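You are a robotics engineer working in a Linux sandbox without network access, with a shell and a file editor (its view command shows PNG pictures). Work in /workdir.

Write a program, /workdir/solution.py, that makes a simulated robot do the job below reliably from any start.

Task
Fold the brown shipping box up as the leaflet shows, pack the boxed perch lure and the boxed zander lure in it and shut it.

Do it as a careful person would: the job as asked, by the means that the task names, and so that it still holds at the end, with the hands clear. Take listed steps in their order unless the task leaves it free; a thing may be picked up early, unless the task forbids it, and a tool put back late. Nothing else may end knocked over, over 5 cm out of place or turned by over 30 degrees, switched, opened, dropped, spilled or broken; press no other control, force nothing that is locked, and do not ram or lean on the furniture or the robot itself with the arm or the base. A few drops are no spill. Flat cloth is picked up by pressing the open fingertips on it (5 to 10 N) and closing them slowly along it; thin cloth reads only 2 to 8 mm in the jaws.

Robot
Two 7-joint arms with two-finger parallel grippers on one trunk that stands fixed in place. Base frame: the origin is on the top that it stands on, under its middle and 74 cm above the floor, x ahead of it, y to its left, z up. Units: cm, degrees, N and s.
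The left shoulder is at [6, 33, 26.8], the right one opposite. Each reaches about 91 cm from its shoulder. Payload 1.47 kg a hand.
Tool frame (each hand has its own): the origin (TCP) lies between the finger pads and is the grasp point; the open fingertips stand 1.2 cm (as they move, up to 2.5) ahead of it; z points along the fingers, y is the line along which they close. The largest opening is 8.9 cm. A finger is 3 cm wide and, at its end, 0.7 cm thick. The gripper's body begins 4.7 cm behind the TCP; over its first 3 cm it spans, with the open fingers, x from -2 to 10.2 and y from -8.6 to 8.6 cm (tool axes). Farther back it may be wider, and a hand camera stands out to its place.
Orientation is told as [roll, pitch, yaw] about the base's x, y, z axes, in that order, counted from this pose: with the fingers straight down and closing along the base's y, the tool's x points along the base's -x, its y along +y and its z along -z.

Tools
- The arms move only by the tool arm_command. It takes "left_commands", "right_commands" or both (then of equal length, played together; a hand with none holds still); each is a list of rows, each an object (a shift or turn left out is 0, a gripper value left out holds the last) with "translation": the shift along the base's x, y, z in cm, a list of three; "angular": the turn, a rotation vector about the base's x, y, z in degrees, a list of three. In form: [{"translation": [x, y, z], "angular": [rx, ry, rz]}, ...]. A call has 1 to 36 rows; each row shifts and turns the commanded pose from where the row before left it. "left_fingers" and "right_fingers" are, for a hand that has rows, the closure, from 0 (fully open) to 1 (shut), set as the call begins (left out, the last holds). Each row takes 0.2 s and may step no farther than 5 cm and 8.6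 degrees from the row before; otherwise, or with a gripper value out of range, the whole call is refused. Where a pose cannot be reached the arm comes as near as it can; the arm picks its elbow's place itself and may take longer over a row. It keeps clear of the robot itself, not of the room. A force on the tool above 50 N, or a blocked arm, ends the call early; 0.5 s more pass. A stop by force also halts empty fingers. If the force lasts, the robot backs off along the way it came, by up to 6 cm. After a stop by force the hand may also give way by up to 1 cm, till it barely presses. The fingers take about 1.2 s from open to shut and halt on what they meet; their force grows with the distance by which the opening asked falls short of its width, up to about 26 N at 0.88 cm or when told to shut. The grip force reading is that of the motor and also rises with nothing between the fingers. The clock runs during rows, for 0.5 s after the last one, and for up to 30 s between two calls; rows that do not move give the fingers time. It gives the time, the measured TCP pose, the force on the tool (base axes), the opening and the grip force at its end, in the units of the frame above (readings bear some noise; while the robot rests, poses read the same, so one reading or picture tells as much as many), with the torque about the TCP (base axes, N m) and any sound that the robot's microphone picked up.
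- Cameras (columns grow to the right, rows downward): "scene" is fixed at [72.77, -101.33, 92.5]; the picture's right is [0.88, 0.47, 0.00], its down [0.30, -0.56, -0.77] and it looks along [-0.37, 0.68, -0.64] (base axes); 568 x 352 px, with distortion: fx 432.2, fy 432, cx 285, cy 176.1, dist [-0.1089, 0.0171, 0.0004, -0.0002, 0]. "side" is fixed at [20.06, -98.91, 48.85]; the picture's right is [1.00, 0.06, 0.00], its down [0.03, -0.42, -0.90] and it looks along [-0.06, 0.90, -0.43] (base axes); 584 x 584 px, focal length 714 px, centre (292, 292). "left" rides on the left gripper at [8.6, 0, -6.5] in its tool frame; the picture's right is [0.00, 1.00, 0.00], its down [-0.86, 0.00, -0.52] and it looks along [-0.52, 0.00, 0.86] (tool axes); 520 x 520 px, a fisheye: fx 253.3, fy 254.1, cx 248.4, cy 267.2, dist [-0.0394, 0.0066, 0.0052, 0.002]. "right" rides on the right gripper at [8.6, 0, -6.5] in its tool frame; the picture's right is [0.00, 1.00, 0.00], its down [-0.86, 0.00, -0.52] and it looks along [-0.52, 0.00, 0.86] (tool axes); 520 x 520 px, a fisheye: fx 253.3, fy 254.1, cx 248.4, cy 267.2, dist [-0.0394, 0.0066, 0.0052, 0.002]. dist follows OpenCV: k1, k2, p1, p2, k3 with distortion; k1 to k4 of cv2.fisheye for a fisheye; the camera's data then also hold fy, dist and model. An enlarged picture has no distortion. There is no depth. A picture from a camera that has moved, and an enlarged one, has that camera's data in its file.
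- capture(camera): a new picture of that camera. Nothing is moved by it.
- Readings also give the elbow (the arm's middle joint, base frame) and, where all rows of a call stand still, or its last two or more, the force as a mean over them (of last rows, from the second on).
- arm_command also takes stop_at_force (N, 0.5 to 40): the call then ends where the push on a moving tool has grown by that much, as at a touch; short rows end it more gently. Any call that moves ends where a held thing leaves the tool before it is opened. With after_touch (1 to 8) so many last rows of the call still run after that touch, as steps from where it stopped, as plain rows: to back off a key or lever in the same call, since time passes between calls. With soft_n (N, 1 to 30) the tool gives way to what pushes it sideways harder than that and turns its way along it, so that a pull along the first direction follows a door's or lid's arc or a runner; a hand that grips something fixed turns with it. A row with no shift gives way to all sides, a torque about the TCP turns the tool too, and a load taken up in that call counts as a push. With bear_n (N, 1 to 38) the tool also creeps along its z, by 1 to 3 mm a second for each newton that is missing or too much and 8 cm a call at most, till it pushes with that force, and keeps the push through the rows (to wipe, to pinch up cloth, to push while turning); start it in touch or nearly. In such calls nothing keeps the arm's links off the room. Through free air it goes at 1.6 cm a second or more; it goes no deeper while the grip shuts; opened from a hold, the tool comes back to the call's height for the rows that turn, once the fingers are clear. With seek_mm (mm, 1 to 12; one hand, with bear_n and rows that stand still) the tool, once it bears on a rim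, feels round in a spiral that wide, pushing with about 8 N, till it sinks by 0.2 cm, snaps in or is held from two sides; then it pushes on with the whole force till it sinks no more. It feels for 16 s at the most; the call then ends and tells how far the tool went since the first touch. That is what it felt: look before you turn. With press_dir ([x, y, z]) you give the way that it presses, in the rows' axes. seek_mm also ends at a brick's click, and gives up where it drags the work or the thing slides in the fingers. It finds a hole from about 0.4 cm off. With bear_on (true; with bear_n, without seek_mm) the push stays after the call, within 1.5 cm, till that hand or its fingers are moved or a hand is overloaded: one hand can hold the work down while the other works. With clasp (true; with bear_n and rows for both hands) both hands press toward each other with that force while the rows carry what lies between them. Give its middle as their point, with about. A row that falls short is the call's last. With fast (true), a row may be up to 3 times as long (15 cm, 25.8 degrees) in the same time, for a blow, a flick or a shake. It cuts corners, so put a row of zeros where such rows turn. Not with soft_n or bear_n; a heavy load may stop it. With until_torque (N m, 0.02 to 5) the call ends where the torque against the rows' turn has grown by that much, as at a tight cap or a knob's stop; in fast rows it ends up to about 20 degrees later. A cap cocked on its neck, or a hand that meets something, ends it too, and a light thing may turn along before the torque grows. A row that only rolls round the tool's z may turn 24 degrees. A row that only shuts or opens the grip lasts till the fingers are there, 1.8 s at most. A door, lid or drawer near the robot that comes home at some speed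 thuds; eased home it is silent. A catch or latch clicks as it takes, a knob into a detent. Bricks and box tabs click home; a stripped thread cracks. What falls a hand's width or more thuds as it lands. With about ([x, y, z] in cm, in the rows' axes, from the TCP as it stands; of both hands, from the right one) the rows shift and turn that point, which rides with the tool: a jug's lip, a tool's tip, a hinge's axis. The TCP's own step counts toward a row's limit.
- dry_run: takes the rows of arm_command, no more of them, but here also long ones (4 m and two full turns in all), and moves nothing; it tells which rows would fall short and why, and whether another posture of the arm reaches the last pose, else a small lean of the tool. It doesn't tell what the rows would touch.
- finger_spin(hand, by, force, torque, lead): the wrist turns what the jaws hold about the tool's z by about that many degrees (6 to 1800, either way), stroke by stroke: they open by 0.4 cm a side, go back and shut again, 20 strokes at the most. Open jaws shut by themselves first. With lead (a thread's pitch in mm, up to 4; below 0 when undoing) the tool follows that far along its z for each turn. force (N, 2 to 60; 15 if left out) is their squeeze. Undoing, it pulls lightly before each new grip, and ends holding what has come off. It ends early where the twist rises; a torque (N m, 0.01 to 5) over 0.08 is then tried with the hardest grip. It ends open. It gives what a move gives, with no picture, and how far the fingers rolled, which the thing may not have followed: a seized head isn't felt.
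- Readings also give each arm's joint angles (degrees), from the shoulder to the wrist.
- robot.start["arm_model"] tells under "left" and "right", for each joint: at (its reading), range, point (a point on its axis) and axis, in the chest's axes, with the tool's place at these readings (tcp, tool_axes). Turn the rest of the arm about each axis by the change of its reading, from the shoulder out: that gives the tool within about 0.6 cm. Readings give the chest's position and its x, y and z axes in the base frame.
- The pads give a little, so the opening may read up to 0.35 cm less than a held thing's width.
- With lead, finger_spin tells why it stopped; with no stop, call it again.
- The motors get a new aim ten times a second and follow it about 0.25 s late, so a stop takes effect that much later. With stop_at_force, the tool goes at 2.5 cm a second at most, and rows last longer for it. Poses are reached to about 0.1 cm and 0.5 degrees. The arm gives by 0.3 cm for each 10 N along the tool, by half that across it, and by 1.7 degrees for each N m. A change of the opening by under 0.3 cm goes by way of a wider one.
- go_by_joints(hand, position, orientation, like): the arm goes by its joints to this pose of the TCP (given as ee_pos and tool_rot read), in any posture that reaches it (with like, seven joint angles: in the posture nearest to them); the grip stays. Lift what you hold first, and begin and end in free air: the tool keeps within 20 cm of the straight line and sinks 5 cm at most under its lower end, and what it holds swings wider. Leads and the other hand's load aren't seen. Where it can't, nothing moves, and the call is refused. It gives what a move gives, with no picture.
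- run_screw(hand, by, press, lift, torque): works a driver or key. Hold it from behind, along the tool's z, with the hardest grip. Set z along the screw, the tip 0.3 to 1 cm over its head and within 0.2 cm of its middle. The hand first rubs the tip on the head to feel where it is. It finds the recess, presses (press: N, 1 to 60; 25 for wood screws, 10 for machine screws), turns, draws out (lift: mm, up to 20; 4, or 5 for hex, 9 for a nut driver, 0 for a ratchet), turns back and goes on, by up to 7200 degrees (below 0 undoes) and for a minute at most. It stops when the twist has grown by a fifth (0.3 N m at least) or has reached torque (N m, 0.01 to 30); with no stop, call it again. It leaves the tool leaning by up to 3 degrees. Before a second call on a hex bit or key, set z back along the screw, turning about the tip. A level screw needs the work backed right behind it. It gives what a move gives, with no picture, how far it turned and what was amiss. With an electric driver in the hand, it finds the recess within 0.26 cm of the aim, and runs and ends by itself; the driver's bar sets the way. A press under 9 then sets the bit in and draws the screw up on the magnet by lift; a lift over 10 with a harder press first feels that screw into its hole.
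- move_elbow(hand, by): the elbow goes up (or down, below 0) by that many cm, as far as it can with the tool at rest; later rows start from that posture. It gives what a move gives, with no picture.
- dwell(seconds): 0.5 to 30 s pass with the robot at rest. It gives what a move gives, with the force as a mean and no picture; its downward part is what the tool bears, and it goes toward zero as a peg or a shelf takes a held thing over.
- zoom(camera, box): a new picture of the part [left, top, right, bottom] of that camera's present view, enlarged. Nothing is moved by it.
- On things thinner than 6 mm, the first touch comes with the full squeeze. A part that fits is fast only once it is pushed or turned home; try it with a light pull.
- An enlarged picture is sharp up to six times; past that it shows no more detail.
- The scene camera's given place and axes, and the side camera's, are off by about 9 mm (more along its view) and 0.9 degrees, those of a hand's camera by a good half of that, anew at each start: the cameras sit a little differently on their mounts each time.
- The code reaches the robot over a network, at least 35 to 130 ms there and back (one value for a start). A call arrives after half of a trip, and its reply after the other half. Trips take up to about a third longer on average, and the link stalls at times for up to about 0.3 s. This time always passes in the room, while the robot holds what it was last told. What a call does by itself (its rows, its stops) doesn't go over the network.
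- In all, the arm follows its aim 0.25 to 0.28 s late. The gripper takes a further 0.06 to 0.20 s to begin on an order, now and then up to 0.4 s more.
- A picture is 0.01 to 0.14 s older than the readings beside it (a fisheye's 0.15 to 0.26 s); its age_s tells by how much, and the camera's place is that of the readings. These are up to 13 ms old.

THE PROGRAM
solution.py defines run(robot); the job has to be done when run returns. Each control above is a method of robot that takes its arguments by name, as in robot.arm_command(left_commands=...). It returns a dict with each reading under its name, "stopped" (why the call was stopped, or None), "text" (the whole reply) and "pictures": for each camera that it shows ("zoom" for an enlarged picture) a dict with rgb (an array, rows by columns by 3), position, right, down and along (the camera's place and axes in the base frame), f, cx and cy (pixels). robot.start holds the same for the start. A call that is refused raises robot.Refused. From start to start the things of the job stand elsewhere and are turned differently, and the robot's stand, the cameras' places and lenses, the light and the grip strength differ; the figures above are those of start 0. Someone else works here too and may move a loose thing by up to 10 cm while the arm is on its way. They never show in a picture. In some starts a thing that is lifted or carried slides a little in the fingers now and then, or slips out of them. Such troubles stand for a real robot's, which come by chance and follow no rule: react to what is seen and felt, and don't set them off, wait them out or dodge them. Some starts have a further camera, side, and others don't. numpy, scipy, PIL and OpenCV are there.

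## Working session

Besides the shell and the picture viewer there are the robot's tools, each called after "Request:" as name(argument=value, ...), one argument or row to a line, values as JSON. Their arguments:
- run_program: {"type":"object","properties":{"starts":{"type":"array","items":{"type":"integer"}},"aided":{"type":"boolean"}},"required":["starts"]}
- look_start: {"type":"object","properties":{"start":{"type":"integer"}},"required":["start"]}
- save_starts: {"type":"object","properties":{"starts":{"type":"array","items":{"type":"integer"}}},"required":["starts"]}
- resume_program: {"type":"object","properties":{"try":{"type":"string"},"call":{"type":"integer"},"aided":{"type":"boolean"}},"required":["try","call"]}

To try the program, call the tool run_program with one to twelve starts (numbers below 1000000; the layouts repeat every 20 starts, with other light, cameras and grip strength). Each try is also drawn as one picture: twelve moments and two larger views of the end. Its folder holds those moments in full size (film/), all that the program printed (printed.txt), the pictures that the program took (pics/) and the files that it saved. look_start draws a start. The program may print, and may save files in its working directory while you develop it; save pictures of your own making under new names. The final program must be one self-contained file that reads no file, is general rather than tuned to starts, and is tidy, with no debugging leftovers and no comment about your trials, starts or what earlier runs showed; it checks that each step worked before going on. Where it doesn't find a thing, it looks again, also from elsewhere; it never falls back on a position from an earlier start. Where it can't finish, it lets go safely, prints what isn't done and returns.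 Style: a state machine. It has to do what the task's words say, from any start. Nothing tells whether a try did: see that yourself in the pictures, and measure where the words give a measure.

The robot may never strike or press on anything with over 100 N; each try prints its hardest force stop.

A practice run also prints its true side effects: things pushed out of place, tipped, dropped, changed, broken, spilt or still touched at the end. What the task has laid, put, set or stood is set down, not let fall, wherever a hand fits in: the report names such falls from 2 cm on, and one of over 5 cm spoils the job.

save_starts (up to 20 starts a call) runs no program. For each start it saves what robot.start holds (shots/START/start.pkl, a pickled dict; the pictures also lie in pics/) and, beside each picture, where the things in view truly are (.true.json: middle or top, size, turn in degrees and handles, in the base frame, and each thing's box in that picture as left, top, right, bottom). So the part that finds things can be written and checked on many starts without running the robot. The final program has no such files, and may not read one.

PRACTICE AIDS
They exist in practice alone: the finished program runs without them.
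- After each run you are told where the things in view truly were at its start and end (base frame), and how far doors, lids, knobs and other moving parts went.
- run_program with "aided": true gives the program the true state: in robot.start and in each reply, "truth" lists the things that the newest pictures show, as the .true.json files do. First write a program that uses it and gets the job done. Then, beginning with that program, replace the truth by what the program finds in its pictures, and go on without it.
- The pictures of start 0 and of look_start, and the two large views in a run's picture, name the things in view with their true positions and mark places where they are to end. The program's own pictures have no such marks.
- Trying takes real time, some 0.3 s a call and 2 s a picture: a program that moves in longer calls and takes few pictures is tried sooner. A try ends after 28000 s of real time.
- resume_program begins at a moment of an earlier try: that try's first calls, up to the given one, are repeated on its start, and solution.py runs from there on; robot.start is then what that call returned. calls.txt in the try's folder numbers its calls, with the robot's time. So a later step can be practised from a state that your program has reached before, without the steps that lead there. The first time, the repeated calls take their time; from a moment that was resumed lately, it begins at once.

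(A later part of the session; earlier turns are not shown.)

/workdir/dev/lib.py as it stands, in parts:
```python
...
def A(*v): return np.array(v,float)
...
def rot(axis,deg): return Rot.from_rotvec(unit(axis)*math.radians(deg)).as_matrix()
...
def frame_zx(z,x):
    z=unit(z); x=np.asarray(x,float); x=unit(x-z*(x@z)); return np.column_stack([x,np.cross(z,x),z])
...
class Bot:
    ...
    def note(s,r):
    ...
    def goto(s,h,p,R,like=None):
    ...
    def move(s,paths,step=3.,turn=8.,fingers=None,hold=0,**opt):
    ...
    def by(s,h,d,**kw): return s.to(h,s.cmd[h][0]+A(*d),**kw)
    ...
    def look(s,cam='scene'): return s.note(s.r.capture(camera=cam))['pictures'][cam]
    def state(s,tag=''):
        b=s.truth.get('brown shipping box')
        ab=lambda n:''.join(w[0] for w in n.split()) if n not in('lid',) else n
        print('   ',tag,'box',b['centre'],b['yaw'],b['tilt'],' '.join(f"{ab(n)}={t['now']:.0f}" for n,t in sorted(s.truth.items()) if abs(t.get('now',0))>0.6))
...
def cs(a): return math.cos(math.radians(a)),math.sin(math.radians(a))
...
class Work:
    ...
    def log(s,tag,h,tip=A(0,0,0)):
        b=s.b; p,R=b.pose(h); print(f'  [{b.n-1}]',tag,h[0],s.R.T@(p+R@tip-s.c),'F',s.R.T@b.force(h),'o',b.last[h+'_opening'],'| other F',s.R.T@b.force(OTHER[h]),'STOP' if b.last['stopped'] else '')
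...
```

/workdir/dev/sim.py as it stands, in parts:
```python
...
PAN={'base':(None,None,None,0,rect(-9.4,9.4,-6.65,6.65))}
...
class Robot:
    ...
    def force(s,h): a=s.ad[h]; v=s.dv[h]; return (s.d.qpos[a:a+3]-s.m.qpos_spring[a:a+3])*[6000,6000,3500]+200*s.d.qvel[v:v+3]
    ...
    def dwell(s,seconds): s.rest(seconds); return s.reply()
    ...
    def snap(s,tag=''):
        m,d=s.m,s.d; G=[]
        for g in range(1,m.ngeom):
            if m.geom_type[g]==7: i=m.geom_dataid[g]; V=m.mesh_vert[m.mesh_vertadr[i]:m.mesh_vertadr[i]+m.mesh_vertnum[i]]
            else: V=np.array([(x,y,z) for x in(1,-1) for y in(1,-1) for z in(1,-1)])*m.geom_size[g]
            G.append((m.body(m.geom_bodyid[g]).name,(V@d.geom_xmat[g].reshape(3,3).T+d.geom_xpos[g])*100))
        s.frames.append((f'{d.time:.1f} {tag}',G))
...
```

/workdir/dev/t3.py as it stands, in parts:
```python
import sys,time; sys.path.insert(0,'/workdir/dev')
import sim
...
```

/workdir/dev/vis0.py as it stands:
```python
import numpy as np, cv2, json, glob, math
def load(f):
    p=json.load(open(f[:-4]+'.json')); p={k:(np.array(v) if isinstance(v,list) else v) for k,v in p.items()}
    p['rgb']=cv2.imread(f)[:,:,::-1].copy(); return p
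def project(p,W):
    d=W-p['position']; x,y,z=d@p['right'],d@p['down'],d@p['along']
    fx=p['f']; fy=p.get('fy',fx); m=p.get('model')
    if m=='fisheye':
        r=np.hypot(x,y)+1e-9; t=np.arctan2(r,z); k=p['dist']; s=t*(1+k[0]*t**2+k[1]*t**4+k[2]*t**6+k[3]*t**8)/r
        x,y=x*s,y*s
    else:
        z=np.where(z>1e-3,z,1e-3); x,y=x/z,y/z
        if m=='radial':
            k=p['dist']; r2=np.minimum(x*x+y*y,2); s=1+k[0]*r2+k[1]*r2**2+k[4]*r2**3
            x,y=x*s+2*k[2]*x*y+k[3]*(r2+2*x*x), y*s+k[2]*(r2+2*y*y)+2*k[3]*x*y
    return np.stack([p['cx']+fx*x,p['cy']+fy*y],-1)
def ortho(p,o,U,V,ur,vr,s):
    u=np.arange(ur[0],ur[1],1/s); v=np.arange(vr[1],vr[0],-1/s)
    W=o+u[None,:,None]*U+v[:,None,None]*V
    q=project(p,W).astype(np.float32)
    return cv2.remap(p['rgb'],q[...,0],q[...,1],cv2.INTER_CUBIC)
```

View /workdir/start0/pics/000_scene.png

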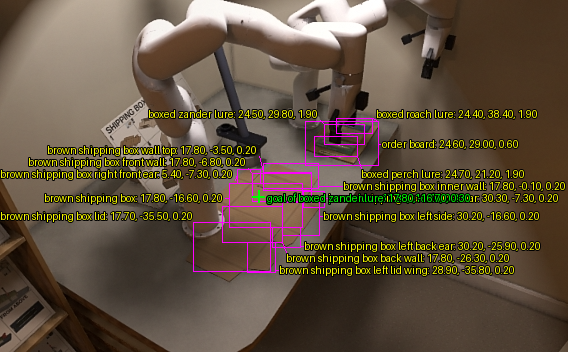

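```bash
cd /workdir && cat shots/15/pics/000_scene.true.json | python3 -c "
import json,sys
t=json.load(sys.stdin)
for x in (t if isinstance(t,list) else t.get('things',t)): print(json.dumps(x)[:420])
"; cat shots/15/pics/000_scene.json; ls /workdir /workdir/*.png 2>/dev/null
```

```text
{"name": "brown shipping box", "centre": [33.1, 11.2, 0.2], "size": [18.8, 13.3, 0.3], "yaw": 95.0, "tilt": 0, "foot_top_z": [0.0, 0.3], "box": [277, 217, 341, 282]}
{"name": "boxed perch lure", "centre": [35.6, 51.5, 1.9], "size": [14.5, 4.8, 2.0], "yaw": 107.0, "tilt": 0, "foot_top_z": [0.9, 2.9], "box": [328, 140, 354, 170]}
{"name": "brown shipping box inside", "top": [33.0, 11.2, 0.3], "size": [16.1, 9.6], "yaw": 95.0}
{"name": "boxed zander lure", "centre": [27.4, 48.9, 1.9], "size": [14.5, 4.8, 2.0], "yaw": 107.0, "tilt": 0, "foot_top_z": [0.9, 2.9], "box": [303, 141, 325, 171]}
{"name": "brown shipping box left front ear", "centre": [43.4, -0.4, 0.2], "handles": [[45.6, 0.9, 0.2]], "moves": "turns", "axis": [0.09, -1.0, 0.0], "pivot": [40.5, -0.8, 0.2], "now": -0.0, "shut_open": [90.0, 0.0], "box": [339, 282, 369, 307]}
{"name": "order board", "centre": [28.2, 49.1, 0.6], "size": [19.0, 27.0, 1.2], "yaw": 107.0, "tilt": 0, "foot_top_z": [0.0, 1.2], "box": [271, 142, 366, 180]}
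{"name": "brown shipping box wall top", "centre": [46.2, 12.3, 0.2], "moves": "turns", "axis": [0.09, -1.0, 0.0], "pivot": [45.8, 12.3, 0.2], "now": -0.0, "shut_open": [90.0, 0.0], "box": [366, 225, 373, 284]}
{"name": "brown shipping box front wall", "centre": [42.8, 12.0, 0.2], "moves": "turns", "axis": [0.09, -1.0, 0.0], "pivot": [39.8, 11.7, 0.2], "now": -0.0, "shut_open": [90.0, 0.0], "box": [341, 222, 371, 286]}
{"name": "brown shipping box inner wall", "centre": [49.5, 12.6, 0.2], "handles": [[51.7, 12.8, 0.2]], "moves": "turns", "axis": [0.09, -1.0, 0.0], "pivot": [46.5, 12.3, 0.2], "now": -0.0, "shut_open": [90.0, 0.0], "box": [368, 225, 403, 286]}
{"name": "brown shipping box left side", "centre": [34.2, -1.2, 0.2], "moves": "turns", "axis": [-1.0, -0.09, 0.0], "pivot": [33.9, 1.8, 0.2], "now": -0.0, "shut_open": [90.0, 0.0], "box": [274, 275, 339, 306]}
{"name": "brown shipping box right front ear", "centre": [41.3, 24.4, 0.2], "handles": [[43.6, 24.1, 0.2]], "moves": "turns", "axis": [0.09, -1.0, 0.0], "pivot": [38.4, 24.2, 0.2], "now": -0.0, "shut_open": [90.0, 0.0], "box": [340, 208, 364, 224]}
{"name": "boxed roach lure", "centre": [19.2, 46.3, 1.9], "size": [14.5, 4.8, 2.0], "yaw": 107.0, "tilt": 0, "foot_top_z": [0.9, 2.9], "box": [276, 143, 296, 173]}
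{"name": "brown shipping box right side", "centre": [32.1, 23.6, 0.2], "moves": "turns", "axis": [1.0, 0.09, 0.0], "pivot": [32.3, 20.5, 0.2], "now": -0.0, "shut_open": [90.0, 0.0], "box": [289, 202, 340, 222]}
{"name": "brown shipping box left back ear", "centre": [25.0, -2.0, 0.2], "handles": [[22.6, -1.0, 0.2]], "moves": "turns", "axis": [-0.09, 1.0, 0.0], "pivot": [27.9, -1.8, 0.2], "now": 0.0, "shut_open": [90.0, 0.0], "box": [246, 273, 279, 298]}
{"name": "brown shipping box back wall", "centre": [23.4, 10.3, 0.2], "moves": "turns", "axis": [-0.09, 1.0, 0.0], "pivot": [26.5, 10.6, 0.2], "now": -0.0, "shut_open": [90.0, 0.0], "box": [249, 216, 289, 275]}
{"name": "brown shipping box right back ear", "centre": [22.8, 22.8, 0.2], "handles": [[20.6, 22.2, 0.2]], "moves": "turns", "axis": [-0.09, 1.0, 0.0], "pivot": [25.8, 23.1, 0.2], "now": 0.0, "shut_open": [90.0, 0.0], "box": [266, 202, 292, 218]}
{"position": [40.73, -49.16, 59.96], "right": [0.9799, 0.1994, 0.0], "down": [0.1132, -0.5562, -0.8233], "along": [-0.1642, 0.8068, -0.5676], "f": 372.4, "cx": 285.0, "cy": 176.1, "fy": 372.3, "dist": [-0.1089, 0.0171, 0.0004, -0.0002, 0], "model": "radial", "age_s": 0.04}/workdir:
dev
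pics
runs
shots
solution.py
start0
```

```bash
cd /workdir && mkdir -p tmp && cat > dev/lay.py <<'E'
import sys; sys.path.insert(0,'/workdir/dev')
from vis0 import *
import sim
def truth(n):
    T={}
    for f in glob.glob(f'/workdir/shots/{n}/pics/*.true.json'):
        t=json.load(open(f)); t=t if isinstance(t,list) else t.get('things',t)
        for x in t: T[x['name']]=x
    return T
if __name__=='__main__':
  for part in (0,1):
    ims=[]
    for n in range(part*10,part*10+10):
        p=load(f'/workdir/shots/{n}/pics/000_scene.png'); s=2.4
        im=ortho(p,np.zeros(3),np.array([0,-1.,0]),np.array([1.,0,0]),(-80,80),(-40,70),s)[:,:,::-1].copy()
        im=np.clip(im*1.3,0,255).astype('u1')
        px=lambda x,y:(int((80-y)*s),int((70-x)*s))
        T=truth(n); b=T['brown shipping box']; a=math.radians(b['yaw']); c=b['centre']
        for k,P in sim.PAN.items():
            q=np.array([px(c[0]+u*math.cos(a)-v*math.sin(a),c[1]+u*math.sin(a)+v*math.cos(a)) for u,v in P[4]])
            cv2.polylines(im,[q],True,(0,255,255) if k!='base' else (0,0,255),1)
        for (x,y,r) in((0,0,5),(6,33,6.3),(6,-33,6.3)): cv2.circle(im,px(x,y),int(r*s),(255,0,0),1)
        for k,t in T.items():
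            if 'shipping box' not in k: cv2.circle(im,px(*t['centre'][:2]) if 'centre' in t else px(*t['top'][:2]),3,(0,255,0),-1)
        for x in range(-30,70,10): cv2.line(im,px(x,80),px(x,77),(255,255,255)); cv2.putText(im,str(x),px(x-1,77),0,.3,(255,255,255))
        cv2.putText(im,str(n),(340,20),0,.7,(255,255,255),2); ims.append(im)
    while len(ims)%4: ims.append(ims[0]*0)
    cv2.imwrite(f'/workdir/tmp/lay{part}.png',np.vstack([np.hstack(ims[i:i+4]) for i in range(0,len(ims),4)]))
E
python3 dev/lay.py
```

```text
(no output)
```

View /workdir/tmp/lay0.png

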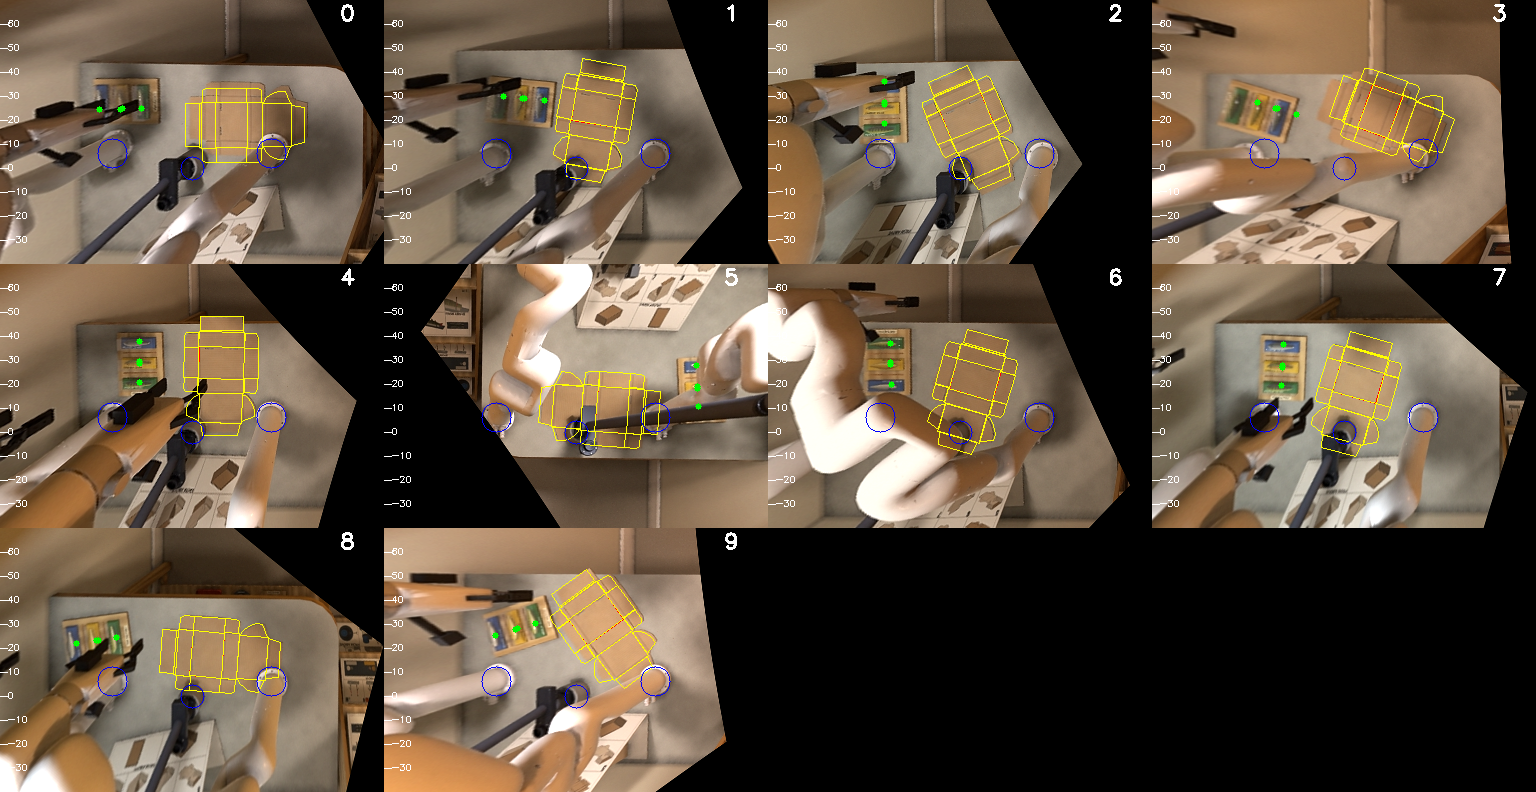

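View /workdir/tmp/lay1.png

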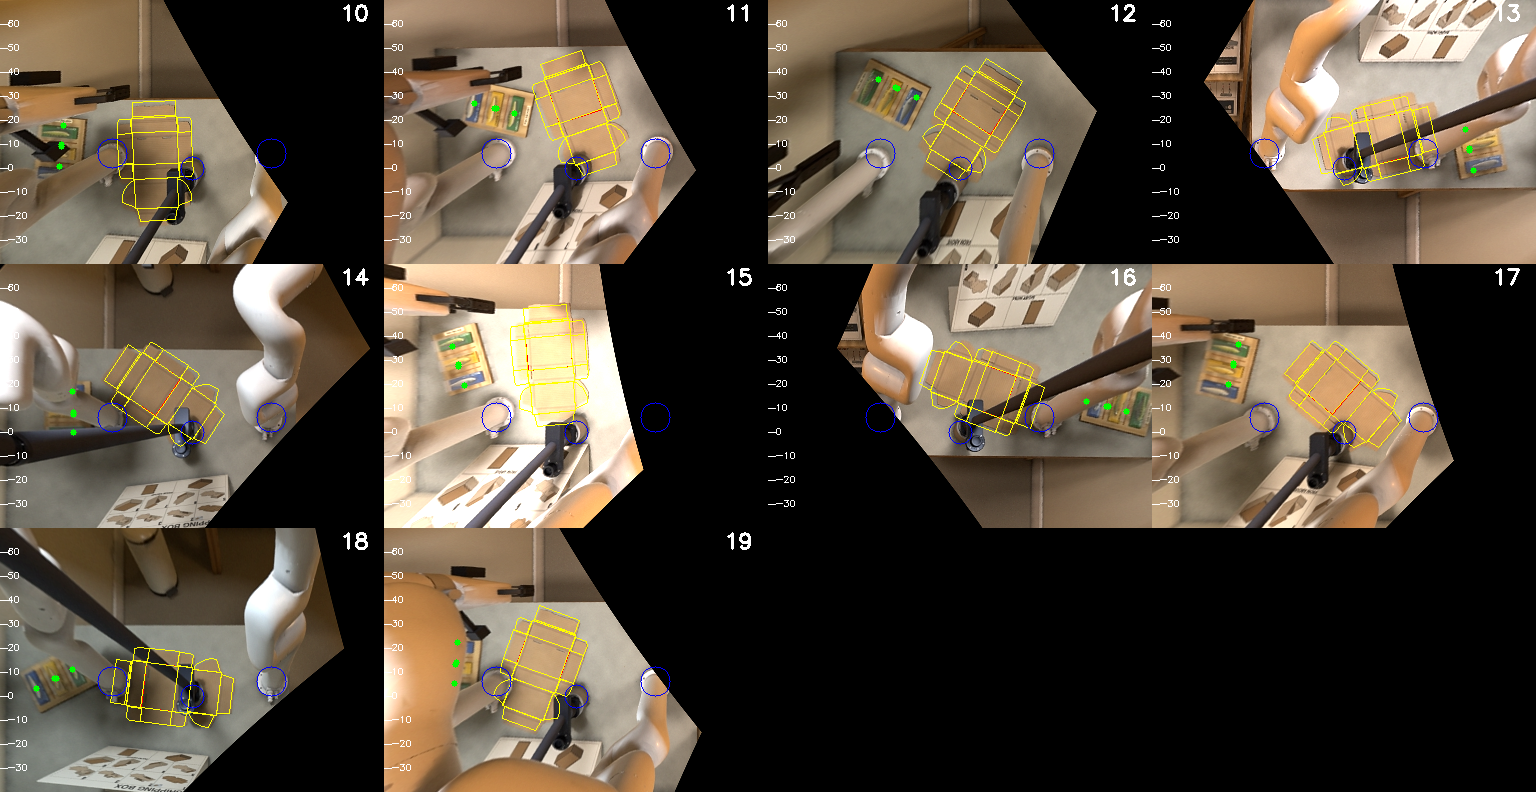

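```bash
cd /workdir && grep -n "ears box\|side box" runs/018_start15/printed.txt; sed -n '/ears box/,$p' runs/018_start15/printed.txt | cut -c1-220 | head -70; sed -n '95,125p' runs/018_start15/calls.txt | cut -c1-150
```

```text
14:    side box [33.2, 11.2, 0.2] 95.0 0 rbe=-24 rfe=-24 rs=88
28:    side box [33.3, 11.3, 0.2] 95.0 0 lbe=-24 lfe=-24 ls=87 rbe=-24 rfe=-24 rs=88
41:    ears box [33.3, 11.9, 0.2] 96.0 0 lbe=86 lfe=87 ls=84 rbe=-24 rfe=-24 rs=80
60:    ears box [33.4, 12.1, 0.2] 96.0 0 lbe=86 lfe=87 ls=84 rbe=-24 rfe=87 rs=84
    ears box [33.3, 11.9, 0.2] 96.0 0 lbe=86 lfe=87 ls=84 rbe=-24 rfe=-24 rs=80
  [66] hold r [-4.97 -0.12  0.49] F [-5.43  2.88 22.8 ] o 4.31 | other F [-0.12 -0.19 -0.5 ] 
  SHORT ['left hand out of reach, approached as far as the arm can: row 4 (row 4: joint 2, 4 at its end (1 is at the shoulder); short by 2.2 cm and 4.0 degrees)']
  SHORT ['left hand out of reach, approached as far as the arm can: row 1 (row 1: joint 2, 4 at its end (1 is at the shoulder); short by 2.4 cm and 2.0 degrees)']
  SHORT ['left hand out of reach, approached as far as the arm can: row 1 (row 1: joint 2, 4 at its end (1 is at the shoulder); short by 0.8 cm and 1.0 degrees)']
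  [70] e1 l [15.1   6.88 11.88] F [ 0.36  0.57 -0.6 ] o 0.0 | other F [-5.36  2.57 21.9 ] 
     box [33.4, 12.1, 0.2] 96.0 0 lbe=86 lfe=87 ls=84 rbe=-24 rfe=-24 rs=80
  SHORT ['left hand out of reach, approached as far as the arm can: row 3 (row 3: joint 2, 4 at its end (1 is at the shoulder); short by 0.9 cm and 1.0 degrees)']
  [73] ear l [13.49  6.83 10.88] F [-0.22 -0.18  0.2 ] o 0.0 | other F [-4.62  2.9  21.8 ] 
     box [33.4, 12.1, 0.2] 96.0 0 lbe=86 lfe=87 ls=84 rbe=-24 rfe=-24 rs=80
  SHORT ["left hand out of reach, approached as far as the arm can: row 3 (row 3: the arm would meet the robot's body; short by 1.2 cm and 2.0 degrees)"]
  [75] rel l [11.31  6.11  8.77] F [ 0.87 -0.29  0.3 ] o 0.0 | other F [-4.09  4.15 22.4 ] 
     box [33.4, 12.1, 0.2] 96.0 0 lbe=86 lfe=87 ls=84 rbe=-24 rfe=-24 rs=80
  [79] e1 l [ 3.57 -8.05  3.31] F [-0.25 -0.48  0.  ] o 0.0 | other F [-3.49  4.09 21.7 ] 
     box [33.4, 12.1, 0.2] 96.0 0 lbe=86 lfe=87 ls=84 rbe=-24 rfe=94 rs=89
  [82] ear l [ 5.88 -4.07  3.31] F [-0.38  0.24  0.1 ] o 0.0 | other F [-3.36  3.47 21.3 ] 
     box [33.4, 12.1, 0.2] 96.0 0 lbe=86 lfe=87 ls=84 rbe=-24 rfe=150 rs=84
  [84] rel l [  4.49 -10.13  11.06] F [ 1.16 -0.42  0.3 ] o 0.0 | other F [-3.41  2.97 21.6 ] 
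     box [33.4, 12.1, 0.2] 96.0 0 lbe=86 lfe=87 ls=84 rbe=-24 rfe=87 rs=84
    ears box [33.4, 12.1, 0.2] 96.0 0 lbe=86 lfe=87 ls=84 rbe=-24 rfe=87 rs=84
  [91] hold r [-0.26  3.52  0.52] F [-5.7   4.12 21.5 ] o 4.32 | other F [ 0.2  -0.02  0.  ] 
  [94] down l [  0.01 -20.21  -0.28] F [-0.15  0.52  0.9 ] o 0.0 | other F [-4.89  2.22 21.5 ] 
  [95] edge l [ -0.   -19.39  -0.26] F [-0.19 -3.7   0.  ] o 0.0 | other F [-4.29  2.26 20.2 ] 
  [96] edge l [ -0.01 -19.39  -0.16] F [ 0.05 -8.15  0.4 ] o 0.0 | other F [-4.92  2.02 21.  ] 
  [97] a45 l [  0.03 -17.86   4.7 ] F [ 1.51 -7.6   2.4 ] o 0.0 | other F [-4.55  3.6  21.8 ] 
     box [33.5, 12.3, 0.1] 96.0 0 fw=7 iw=15 lbe=86 lfe=87 ls=84 rbe=-24 rfe=87 rs=84 wt=20
  [99] rel l [  0.09 -19.33   0.72] F [-1.5  -7.58  0.5 ] o 0.0 | other F [-4.61  4.   21.9 ] 
     box [33.5, 12.3, 0.1] 96.0 0 lbe=86 lfe=87 ls=84 rbe=-24 rfe=87 rs=84 wt=6
  [101] a51 l [  0.08 -17.81   4.2 ] F [  0.83 -12.15   6.1 ] o 0.0 | other F [-4.87  4.33 22.5 ] 
     box [33.4, 12.3, 0.1] 96.0 0 iw=18 lbe=86 lfe=87 ls=84 rbe=-24 rfe=87 rs=84 wt=24
  [104] top l [-0.01 -9.48  2.44] F [-0.42 -3.07  1.3 ] o 0.0 | other F [-4.07  4.35 22.3 ] 
     box [33.4, 12.3, 0.1] 96.0 0 fw=1 iw=20 lbe=86 lfe=88 ls=84 rbe=-24 rfe=88 rs=84 wt=131
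  [107] apex l [  0.04 -14.56   2.53] F [-0.74 -1.33 -0.4 ] o 0.0 | other F [-1.62  0.87 17.8 ] 
     box [33.5, 12.3, 0.2] 96.0 0 fw=1 iw=10 lbe=86 lfe=87 ls=84 rbe=-24 rfe=87 rs=84 wt=80
  [109] a39 l [  0.05 -13.27   6.43] F [ 0.74 -4.4   0.  ] o 0.0 | other F [-3.33  2.76 21.2 ] 
     box [33.5, 12.3, 0.1] 96.0 0 fw=33 iw=10 lbe=86 lfe=87 ls=84 rbe=-24 rfe=87 rs=84 wt=80
  [112] a90 l [ 0.07 -9.6   8.49] F [ 10.07 -12.32  30.9 ] o 0.0 | other F [-2.91  2.92 20.8 ] 
     box [33.4, 12.3, 0.1] 96.0 0 fw=71 iw=-4 lbe=86 lfe=111 ls=87 rbe=-24 rfe=111 rs=87 wt=105
  [114] back l [ -0.   -13.62  14.39] F [0.81 0.02 0.3 ] o 0.0 | other F [-3.67  3.3  20.6 ] 
     box [33.4, 12.3, 0.1] 96.0 0 fw=34 iw=3 lbe=86 lfe=87 ls=88 rbe=-24 rfe=87 rs=88 wt=76
  [118] on l [  5.15 -10.23   7.88] F [ 1.16 -2.33  2.9 ] o 5.01 | other F [-3.18  3.25 21.3 ] 
     box [33.4, 12.3, 0.1] 96.0 0 fw=39 iw=8 lbe=86 lfe=87 ls=88 rbe=-24 rfe=87 rs=88 wt=99
  [120] up l [ 5.02 -5.73  8.12] F [-0.07 -1.6   2.4 ] o 5.21 | other F [-3.63  2.79 20.9 ] 
     box [33.4, 12.3, 0.1] 96.0 0 fw=88 iw=4 lbe=86 lfe=91 ls=88 rbe=-24 rfe=93 rs=88 wt=84
  [122] rot l [ 4.88 -4.95  7.47] F [ 0.26 -1.33  4.7 ] o 5.15 | other F [-3.53  2.78 21.7 ] 
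     box [33.4, 12.3, 0.1] 96.0 0 fw=90 iw=10 lbe=86 lfe=94 ls=90 rbe=-24 rfe=93 rs=90 wt=92
  [124] down l [ 4.86 -5.23  6.2 ] F [  3.6  -10.73  14.5 ] o 5.39 | other F [-3.28  2.26 21.9 ] 
     box [33.4, 12.3, 0.1] 96.0 0 fw=90 iw=32 lbe=86 lfe=93 ls=90 rbe=-24 rfe=93 rs=90 wt=97
  [126] pinch l [ 4.85 -5.96  5.77] F [  2.93 -14.18   8.3 ] o 4.44 | other F [-2.55  3.49 21.4 ] 
     box [33.4, 12.4, 0.1] 96.0 0 fw=90 iw=55 lbe=86 lfe=92 ls=90 rbe=-24 rfe=92 rs=90 wt=97
  [128] pinch l [ 4.85 -6.16  5.56] F [ 2.74 -1.7  10.8 ] o 4.15 | other F [-2.99  3.13 20.8 ] 
     box [33.4, 12.4, 0.1] 96.0 0 fw=90 iw=62 lbe=86 lfe=92 ls=90 rbe=-24 rfe=92 rs=90 wt=97
  [130] pinch l [ 4.85 -6.19  5.55] F [-0.06  6.14 11.8 ] o 4.1 | other F [-2.95  2.52 19.5 ] 
     box [33.4, 12.4, 0.1] 96.0 0 fw=90 iw=62 lbe=86 lfe=90 ls=90 rbe=-24 rfe=90 rs=90 wt=97
  [133] free l [ 4.77 -6.24  9.02] F [0.13 0.29 7.8 ] o 3.1 | other F [-2.32  2.76 20.9 ] STOP
     box [33.4, 12.4, 0.1] 96.0 0 fw=57 iw=44 lbe=86 lfe=88 ls=90 rbe=-24 rfe=88 rs=90 wt=72
95 184.2 s arm_command
96 185.7 s arm_command
97 191.5 s arm_command
98 191.6 s capture
99 194.6 s arm_command
100 194.7 s capture
101 197.7 s arm_command
102 197.7 s capture
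103 201.0 s arm_command
104 205.6 s dwell
105 205.6 s capture
106 208.7 s arm_command
107 213.3 s arm_command
108 213.4 s capture
109 216.6 s arm_command
110 216.7 s capture
111 219.3 s arm_command
112 222.9 s dwell
113 222.9 s capture
114 225.0 s arm_command
115 225.0 s capture
116 227.3 s go_by_joints
117 228.9 s arm_command
118 229.9 s arm_command
119 230.0 s capture
120 232.4 s arm_command
121 232.5 s capture
122 234.2 s arm_command
123 234.2 s capture
124 235.6 s arm_command
125 235.7 s capture
```

```bash
cd /workdir && sed -n '84,93p' runs/018_start15/calls.txt | cut -c1-150; cat dev/mk.sh; python3 - <<'E'
import pickle,numpy as np
for n in range(20):
    s=pickle.load(open(f'/workdir/shots/{n}/start.pkl','rb'))
    m=s['arm_model']
    print(n,[ (k,v) for k,v in s.items() if k.startswith('chest p')],m['left']['point'][0],m['right']['point'][0],s['left_ee_pos'],s['right_ee_pos'],list(s['pictures']), s['pictures']['scene']['position'])
print(s.keys())
E
```

```text
84 162.7 s arm_command
85 162.8 s capture
86 164.2 s arm_command
87 165.3 s arm_command
88 165.4 s capture
89 170.8 s go_by_joints
90 172.2 s arm_command
91 174.6 s arm_command
92 177.8 s go_by_joints
93 179.6 s arm_command
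#!/bin/bash
cat /workdir/dev/lib.py "$@" > /workdir/solution.py
0 [('chest position', [-0.0, 0.0, 26.8])] [6.0, 33.0, 0.0] [6.0, -33.0, 0.0] [50.35, 34.44, 32.5] [38.14, -8.83, 29.49] ['scene', 'right', 'left', 'side'] [  72.77 -101.33   92.5 ]
1 [('chest position', [0.0, -0.0, 26.79])] [6.0, 33.0, 0.0] [6.0, -33.0, 0.0] [51.05, 35.04, 32.61] [45.6, -7.81, 26.0] ['scene', 'right', 'left', 'side'] [ 64.81 -92.72  78.81]
2 [('chest position', [0.0, -0.02, 26.8])] [6.0, 33.0, 0.0] [6.0, -33.0, 0.0] [27.09, 37.56, 24.99] [46.27, -0.28, 28.82] ['scene', 'right', 'left', 'side'] [ 58.04 -46.89  74.37]
3 [('chest position', [-0.01, -0.01, 26.78])] [6.0, 33.0, 0.0] [6.0, -33.0, 0.0] [45.81, 34.92, 27.18] [46.25, 1.22, 28.14] ['scene', 'right', 'left', 'side'] [  19.84 -106.08   92.41]
4 [('chest position', [-0.02, 0.01, 26.78])] [6.0, 33.0, 0.0] [6.0, -33.0, 0.0] [36.16, 14.99, 32.33] [41.93, -19.6, 30.5] ['scene', 'right', 'left', 'side'] [ 69.88 -48.61  66.93]
5 [('chest position', [0.0, -0.0, 26.8])] [6.0, 33.0, 0.0] [6.0, -33.0, 0.0] [49.77, -4.62, 21.35] [6.6, -62.36, 27.01] ['scene', 'right', 'left', 'side'] [-31.67  43.09 110.23]
6 [('chest position', [-0.01, 0.01, 26.81])] [6.0, 33.0, 0.0] [6.0, -33.0, 0.0] [46.98, 41.03, 29.19] [54.84, -0.29, 25.81] ['scene', 'right', 'left', 'side'] [ 58.45 -76.9  104.38]
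7 [('chest position', [0.0, 0.02, 26.79])] [6.0, 33.0, 0.0] [6.0, -33.0, 0.0] [47.24, 43.32, 23.82] [38.87, -4.75, 32.99] ['scene', 'right', 'left', 'side'] [ 92.12 -55.97  94.56]
8 [('chest position', [-0.01, 0.0, 26.8])] [6.0, 33.0, 0.0] [6.0, -33.0, 0.0] [40.79, 40.34, 32.0] [46.13, 3.3, 33.73] ['scene', 'right', 'left', 'side'] [ 99.89 -50.92 103.02]
9 [('chest position', [0.0, -0.0, 26.8])] [6.0, 33.0, 0.0] [6.0, -33.0, 0.0] [41.88, 19.66, 26.49] [42.79, -17.64, 30.12] ['scene', 'right', 'left', 'side'] [  47.34 -101.58   80.78]
10 [('chest position', [0.01, -0.0, 26.79])] [6.0, 33.0, 0.0] [6.0, -33.0, 0.0] [6.61, 62.35, 34.27] [39.0, 3.27, 29.95] ['scene', 'right', 'left', 'side'] [ 45.16 -38.17  66.6 ]
11 [('chest position', [-0.01, -0.01, 26.81])] [6.0, 33.0, 0.0] [6.0, -33.0, 0.0] [44.25, 40.83, 25.25] [46.28, 0.0, 29.6] ['scene', 'right', 'left', 'side'] [ 56.31 -50.48  72.78]
12 [('chest position', [0.01, 0.01, 26.81])] [6.0, 33.0, 0.0] [6.0, -33.0, 0.0] [39.55, 24.04, 29.73] [50.01, -3.21, 34.1] ['scene', 'right', 'left', 'side'] [ 82.3  -55.83  61.76]
13 [('chest position', [-0.0, 0.0, 26.79])] [6.0, 33.0, 0.0] [6.0, -33.0, 0.0] [38.87, -4.78, 31.24] [6.59, -62.36, 30.61] ['scene', 'right', 'left', 'side'] [-41.86  50.02  99.79]
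14 [('chest position', [0.0, 0.02, 26.79])] [6.0, 33.0, 0.0] [6.0, -33.0, 0.0] [6.63, 62.36, 33.56] [46.22, 2.3, 27.69] ['scene', 'right', 'left', 'side'] [-17.56 -20.97  91.43]
15 [('chest position', [-0.01, 0.02, 26.8])] [6.0, 33.0, 0.0] [6.0, -33.0, 0.0] [43.92, 46.68, 23.41] [46.02, 4.92, 27.31] ['scene', 'right', 'left', 'side'] [ 40.73 -49.16  59.96]
16 [('chest position', [-0.01, -0.01, 26.82])] [6.0, 33.0, 0.0] [6.0, -33.0, 0.0] [46.29, -0.06, 29.28] [6.6, -62.39, 33.81] ['scene', 'right', 'left', 'side'] [-31.16  29.16  82.11]
17 [('chest position', [0.01, -0.0, 26.8])] [6.0, 33.0, 0.0] [6.0, -33.0, 0.0] [35.63, 39.77, 33.86] [46.19, 2.9, 30.21] ['scene', 'right', 'left', 'side'] [ 47.66 -56.92  70.34]
18 [('chest position', [0.03, 0.0, 26.81])] [6.0, 33.0, 0.0] [6.0, -33.0, 0.0] [6.61, 62.37, 34.35] [38.84, 4.96, 33.38] ['scene', 'right', 'left', 'side'] [-35.63 -22.89  78.96]
19 [('chest position', [0.01, -0.0, 26.81])] [6.0, 33.0, 0.0] [6.0, -33.0, 0.0] [40.95, 49.29, 31.38] [46.05, 4.41, 24.75] ['scene', 'right', 'left', 'side'] [ 47.36 -38.62  70.25]
dict_keys(['stopped', 'text', 'clock', 'left_ee_pos', 'left_tool_rot', 'left_force', 'left_torque', 'left_opening', 'left_gripper_force', 'left_joint angles', 'left_elbow', 'right_ee_pos', 'right_tool_rot', 'right_force', 'right_torque', 'right_opening', 'right_gripper_force', 'right_joint angles', 'right_elbow', 'chest position', 'chest axes', 'pictures', 'arm_model'])
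```

```bash
cd /workdir && cat > dev/f3.py <<'E'
def hold3(w,h,u,v,R,n=22,top=12):
    b=w.b; tip=A(0,0,2.42); p=w.P(u,v,0.3)-R@tip; up=-R[:,2]/-R[2,2]
    b.goto(h,p+top*up,R); b.move({h:[(p+0.8*up,R)]},fingers={h:1},hold=2)
    b.move({h:[b.cmd[h]]},hold=8,bear_n=n,bear_on=True,press_dir=[0,0,-1]); w.log('hold',h,tip)
def front3(b,w,snap=lambda t:None,u=4.5,push=6):
    h='left'; g='right'
    hold3(w,g,-1.5,3.2,rot(w.V,-8)@rot(w.U,-12)@frame_zx(-Z,w.V))
    O=-w.V; H=w.P(u,-6.65,0); L=12.75+(0.28 if 2<abs(u)<8.4 else 0)
    R=frame_zx(-Z,O); tip=A(0,0,2.42)-1.55*R.T@O
    at=lambda r,z:(H+O*r+Z*z-R@tip,R)
    cur=lambda:((b.cmd[h][0]+R@tip-H)@O,(b.cmd[h][0]+R@tip)[2])
    def st(t): w.log(t,h,tip); b.look(); b.state(); snap(t)
    b.goto(h,*at(L+1.5,10)); b.move({h:[at(L+0.8,0.6)]},fingers={h:1},hold=2)
    b.move({h:[at(L+0.8,-0.3)]},step=0.1,stop_at_force=2); w.log('down',h,tip)
    b.move({h:[at(L-0.1,cur()[1]-0.03)]},step=0.2,hold=2); w.log('edge',h,tip)
    for i in range(4):
        f=b.force(h)@O
        if f>push: break
        b.by(h,-O*np.clip((push+2-f)/25,0.1,0.4),step=0.2,hold=2); w.log('edge',h,tip)
    r=cur()[0]; arc=lambda a,r:at(r*cs(a)[0],0.05+r*cs(a)[1])
    b.move({h:[arc(a,r) for a in np.arange(1,11,1.)]},hold=2); st('a10')
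    b.move({h:[arc(a,r) for a in np.arange(11.5,23,1.5)]},hold=2); st('a22')
    b.move({h:[arc(a,r) for a in np.arange(24,35,2)]},hold=2); st('a34')
    b.move({h:[arc(a,r+0.3*(a-34)/16) for a in np.arange(36,51,2)]},hold=6); st('a50')
    return at,st
def roll3(b,w,at,st,h='left'):
    b.move({h:[at(6,9.5),at(3,10),at(0.1,10)]},step=0.8,hold=2); st('up')
    arc=lambda a,r=4:at(-0.7-r*cs(a)[1]+0.15*cs(a)[0],6.25+r*cs(a)[0]+0.15*cs(a)[1])
    for a0,a1 in((0,30),(30,60),(60,90),(90,120),(120,150),(150,170),(170,180),(180,185)):
        b.move({h:[arc(a) for a in np.linspace(a0,a1,5)[1:]]},step=0.5,hold=2); st(f'r{a1}')
    b.move({h:[at(-2.5,2.5),at(-2.5,9)]},step=1); b.note(b.r.dwell(seconds=2)); st('free')
E
cat > dev/e12.py <<'E'
def run(robot):
    b=Bot(robot); w=Work(b); at,st=front3(b,w); roll3(b,w,at,st)
E
dev/mk.sh dev/f1.py dev/f2.py dev/f3.py dev/e12.py
```

```text
(no output)
```

Request:
resume_program(
  try="018_start15",
  call=88,
  aided=true,
)

```text
start 15: the program ran to its end; ended at 225 s after 39 calls; force stops 0; side effects: lure box is still touched; lure box left back ear is still touched; picture: runs/020_start15/film.png
truly, at the start (base frame, cm): brown shipping box middle [33.1, 11.2, 0.2], turned 95.0 degrees; boxed perch lure middle [35.6, 51.5, 1.9], turned 107.0 degrees; brown shipping box inside top [33.0, 11.2, 0.3], turned 95.0 degrees; boxed zander lure middle [27.4, 48.9, 1.9], turned 107.0 degrees; brown shipping box left front ear middle [43.4, -0.4, 0.2], turned to -0.0 degrees (shut 90.0, open 0.0); order board middle [28.2, 49.1, 0.6], turned 107.0 degrees; brown shipping box wall top middle [46.2, 12.3, 0.2], turned to -0.0 degrees (shut 90.0, open 0.0); brown shipping box front wall middle [42.8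, 12.0, 0.2], turned to -0.0 degrees (shut 90.0, open 0.0); brown shipping box inner wall middle [49.5, 12.6, 0.2], turned to -0.0 degrees (shut 90.0, open 0.0); brown shipping box left side middle [34.2, -1.2, 0.2], turned to -0.0 degrees (shut 90.0, open 0.0); brown shipping box right front ear middle [41.3, 24.4, 0.2], turned to -0.0 degrees (shut 90.0, open 0.0); boxed roach lure middle [19.2, 46.3, 1.9], turned 107.0 degrees; brown shipping box right side middle [32.1, 23.6, 0.2], turned to -0.0 degrees (shut 90.0, open 0.0); brown shipping box left back ear middle [25.0, -2.0, 0.2], turned to 0.0 degrees (shut 90.0, open 0.0); brown shipping box back wall middle [23.4, 10.3, 0.2], turned to -0.0 degrees (shut 90.0, open 0.0); brown shipping box right back ear middle [22.8, 22.8, 0.2], turned to 0.0 degrees (shut 90.0, open 0.0)
truly, at the end (base frame, cm): brown shipping box middle [33.8, 12.3, 0.1], turned 94.0 degrees; boxed perch lure middle [35.6, 51.5, 1.9], turned 107.0 degrees; brown shipping box inside top [33.6, 12.3, 0.3], turned 94.0 degrees; boxed zander lure middle [27.4, 48.9, 1.9], turned 107.0 degrees; brown shipping box left back ear middle [27.7, 5.0, 3.5], turned to 85.8 degrees (shut 90.0, open 0.0); brown shipping box back wall middle [24.1, 11.6, 0.2], turned to 0.1 degrees (shut 90.0, open 0.0); brown shipping box right front ear middle [40.6, 19.8, 3.5], turned to 70.0 degrees (shut 90.0, open 0.0); brown shipping box left side middle [34.5, 2.6, 3.2], turned to 83.0 degrees (shut 90.0, open 0.0); brown shipping box right side middle [33.1, 22.0, 3.2], turned to 83.5 degrees (shut 90.0, open 0.0); brown shipping box left front ear middle [40.8, 5.9, 3.5], turned to 85.9 degrees (shut 90.0, open 0.0); brown shipping box front wall middle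 [43.4, 13.0, 0.9], turned to 13.7 degrees (shut 90.0, open 0.0); brown shipping box wall top middle [46.7, 13.2, 1.7], turned to -0.7 degrees (shut 90.0, open 0.0); brown shipping box right back ear middle [24.1, 22.7, 3.0], turned to -26.8 degrees (shut 90.0, open 0.0); brown shipping box inner wall middle [49.9, 13.5, 2.4], turned to -0.4 degrees (shut 90.0, open 0.0); brown shipping box lid middle [14.9, 11.0, 0.2], turned to -0.1 degrees (shut 90.0, open 0.0); brown shipping box left lid wing middle [15.4, -0.2, 0.2], turned to 0.0 degrees (shut 90.0, open 0.0)
truly, parts that move: brown shipping box left front ear turns from 90 (shut) to 0 (open) degrees: -0 at the start, -51.1 to 149.6 on the way, 85.9 at the end; brown shipping box wall top turns from 90 (shut) to 0 (open) degrees: -0 at the start, -0.7 to 10.4 on the way, -0.7 at the end; brown shipping box front wall turns from 90 (shut) to 0 (open) degrees: -0 at the start, -0 to 40.2 on the way, 13.7 at the end; brown shipping box inner wall turns from 90 (shut) to 0 (open) degrees: -0 at the start, -0.4 to 9.5 on the way, -0.4 at the end; brown shipping box left side turns from 90 (shut) to 0 (open) degrees: -0 at the start, -0 to 152.9 on the way, 83 at the end; brown shipping box right front ear turns from 90 (shut) to 0 (open) degrees: -0 at the start, -54.6 to 151.2 on the way, 70 at the end; brown shipping box right side turns from 90 (shut) to 0 (open) degrees: -0 at the start, -0 to 153.9 on the way, 83.5 at the end; brown shipping box left back ear turns from 90 (shut) to 0 (open) degrees: 0 at the start, -51.1 to 149.5 on the way, 85.8 at the end
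  0.3 ] o 0.01 | other F [-3.84  2.47 20.6 ] 
     box [33.7, 12.2, 0.1] 94.0 0 fw=7 iw=5 lbe=86 lfe=86 ls=83 rbe=-27 rfe=87 rs=84 wt=5
  [13] a22 l [  4.62 -18.55   4.71] F [ 1.   -2.88  0.5 ] o 0.01 | other F [-4.23  2.6  20.  ] 
     box [33.7, 12.2, 0.1] 94.0 0 fw=14 iw=9 lbe=86 lfe=86 ls=83 rbe=-27 rfe=87 rs=84 wt=10
  [15] a34 l [  4.49 -17.27   7.18] F [ 0.56 -2.04 -0.5 ] o 0.01 | other F [-4.16  2.2  20.3 ] 
     box [33.7, 12.3, 0.2] 94.0 0 fw=25 iw=10 lbe=86 lfe=86 ls=83 rbe=-27 rfe=87 rs=84 wt=10
  [17] a50 l [  4.51 -15.01   9.86] F [ 0.17 -1.82 -0.7 ] o 0.01 | other F [-3.85  2.27 20.6 ] 
     box [33.7, 12.3, 0.2] 94.0 0 fw=40 iw=9 lbe=86 lfe=86 ls=83 rbe=-27 rfe=87 rs=84 wt=10
  [19] up l [ 4.61 -6.77 10.02] F [-0.23 -0.39  0.  ] o 0.01 | other F [-4.51  1.42 23.5 ] 
     box [33.7, 12.3, 0.1] 94.0 0 fw=14 lbe=86 lfe=86 ls=83 rbe=-27 rfe=87 rs=84 wt=-1
  [21] r30 l [ 4.55 -4.07  9.77] F [-0.11 -0.19  0.4 ] o 0.01 | other F [-5.06  2.16 22.5 ] 
     box [33.7, 12.3, 0.1] 94.0 0 fw=14 lbe=86 lfe=86 ls=83 rbe=-27 rfe=87 rs=84 wt=-1
  [23] r60 l [ 4.54 -2.6   8.31] F [-0.86 -0.84  0.3 ] o 0.01 | other F [-4.31  2.91 23.3 ] 
     box [33.7, 12.3, 0.1] 94.0 0 fw=14 lbe=86 lfe=86 ls=83 rbe=-27 rfe=87 rs=84 wt=-1
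  [25] r90 l [ 4.57 -1.94  6.34] F [ 0.67 -0.45  0.5 ] o 0.01 | other F [-4.68  1.93 21.9 ] 
     box [33.7, 12.3, 0.1] 94.0 0 fw=14 lbe=86 lfe=86 ls=83 rbe=-27 rfe=87 rs=84 wt=-1
  [27] r120 l [ 4.6  -2.46  4.37] F [-0.98  0.27 -0.8 ] o 0.01 | other F [-4.08  1.89 22.7 ] 
     box [33.7, 12.3, 0.1] 94.0 0 fw=14 lbe=86 lfe=86 ls=83 rbe=-27 rfe=87 rs=84 wt=-1
  [29] r150 l [ 4.55 -3.82  2.83] F [0.42 0.27 0.3 ] o 0.01 | other F [-3.59  1.65 22.4 ] 
     box [33.8, 12.3, 0.1] 94.0 0 fw=14 lbe=86 lfe=86 ls=83 rbe=-27 rfe=83 rs=84 wt=-1
  [31] r170 l [ 4.53 -5.29  2.35] F [ 0.26  0.88 -0.7 ] o 0.01 | other F [-4.    1.58 22.8 ] 
     box [33.8, 12.3, 0.1] 94.0 0 fw=14 lbe=86 lfe=86 ls=83 rbe=-27 rfe=67 rs=84 wt=-1
  [33] r180 l [ 4.52 -5.9   2.25] F [ 0.14  0.59 -0.8 ] o 0.01 | other F [-4.44  2.42 21.7 ] 
     box [33.8, 12.3, 0.1] 94.0 0 fw=14 lbe=86 lfe=86 ls=83 rbe=-27 rfe=61 rs=84 wt=-1
  [35] r185 l [ 4.55 -6.24  2.27] F [0.22 0.29 0.9 ] o 0.01 | other F [-3.37  3.44 22.5 ] 
     box [33.8, 12.3, 0.1] 94.0 0 fw=14 lbe=86 lfe=86 ls=83 rbe=-27 rfe=58 rs=84 wt=-1
  [38] free l [ 4.55 -4.18  9.02] F [ 0.99 -0.17  0.3 ] o 0.01 | other F [-3.93  1.18 21.2 ] 
     box [33.8, 12.3, 0.1] 94.0 0 fw=14 lbe=86 lfe=86 ls=83 rbe=-27 rfe=70 rs=84 wt=-1
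```

```bash
cd /workdir && head -14 runs/020_start15/printed.txt | cut -c1-200; python3 - <<'E'
import re
s=open('/workdir/dev/f3.py').read()
s=s.replace("b.move({h:[at(6,9.5),at(3,10),at(0.1,10)]},step=0.8,hold=2); st('up')","b.move({h:[at(7.3,9),at(5,9.2),at(3,10),at(0.1,10)]},step=0.6,hold=2); st('up')")
s=s.replace("""    b.move({h:[arc(a,r) for a in np.arange(1,11,1.)]},hold=2); st('a10')
    b.move({h:[arc(a,r) for a in np.arange(11.5,23,1.5)]},hold=2); st('a22')
    b.move({h:[arc(a,r) for a in np.arange(24,35,2)]},hold=2); st('a34')
    b.move({h:[arc(a,r+0.3*(a-34)/16) for a in np.arange(36,51,2)]},hold=6); st('a50')""","""    b.move({h:[arc(a,r) for a in np.r_[1:11:1.,11.5:23:1.5]]},hold=2); st('a22')
    b.move({h:[arc(a,r) for a in np.r_[24:57:2.]]},hold=2); st('a56')""")
s=s.replace("at(7.3,9),at(5,9.2),at(3,10)","at(6.3,9.8),at(4.5,9.5),at(3,10)")
s=s.replace("for a0,a1 in((0,30),(30,60),(60,90),(90,120),(120,150),(150,170),(170,180),(180,185))","for a0,a1 in((0,45),(45,90),(90,120),(120,150),(150,170),(170,180),(180,185))")
open('/workdir/dev/f3.py','w').write(s)
E
cat > dev/e12.py <<'E'
def run(robot):
    b=Bot(robot); w=Work(b); at,st=front3(b,w,u=1.0); roll3(b,w,at,st)
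E
dev/mk.sh dev/f1.py dev/f2.py dev/f3.py dev/e12.py
```

```text
     box [33.7, 11.9, 0.2] 94.0 0 lbe=86 lfe=86 ls=83 rbe=-27 rfe=87 rs=84
  [4] hold r [-1.4   3.31  0.56] F [-5.64  2.5  23.1 ] o 0.0 | other F [0.33 0.48 0.1 ] 
  [7] down l [  4.51 -20.48  -0.24] F [-0.61 -0.16 -0.7 ] o 0.01 | other F [-4.48  1.92 20.6 ] 
  [8] edge l [  4.54 -19.71  -0.26] F [-0.07 -2.5   0.7 ] o 0.01 | other F [-4.64  2.43 21.6 ] 
  [9] edge l [  4.56 -19.69  -0.22] F [ 0.   -5.71 -0.1 ] o 0.01 | other F [-5.31  2.88 20.3 ] 
  [10] edge l [  4.58 -19.66  -0.26] F [ 0.79 -7.27 -0.1 ] o 0.01 | other F [-4.61  2.83 21.7 ] 
  [11] a10 l [  4.64 -19.35   2.33] F [ 0.28 -4.63  0.3 ] o 0.01 | other F [-3.84  2.47 20.6 ] 
     box [33.7, 12.2, 0.1] 94.0 0 fw=7 iw=5 lbe=86 lfe=86 ls=83 rbe=-27 rfe=87 rs=84 wt=5
  [13] a22 l [  4.62 -18.55   4.71] F [ 1.   -2.88  0.5 ] o 0.01 | other F [-4.23  2.6  20.  ] 
     box [33.7, 12.2, 0.1] 94.0 0 fw=14 iw=9 lbe=86 lfe=86 ls=83 rbe=-27 rfe=87 rs=84 wt=10
  [15] a34 l [  4.49 -17.27   7.18] F [ 0.56 -2.04 -0.5 ] o 0.01 | other F [-4.16  2.2  20.3 ] 
     box [33.7, 12.3, 0.2] 94.0 0 fw=25 iw=10 lbe=86 lfe=86 ls=83 rbe=-27 rfe=87 rs=84 wt=10
  [17] a50 l [  4.51 -15.01   9.86] F [ 0.17 -1.82 -0.7 ] o 0.01 | other F [-3.85  2.27 20.6 ] 
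     box [33.7, 12.3, 0.2] 94.0 0 fw=40 iw=9 lbe=86 lfe=86 ls=83 rbe=-27 rfe=87 rs=84 wt=10
```

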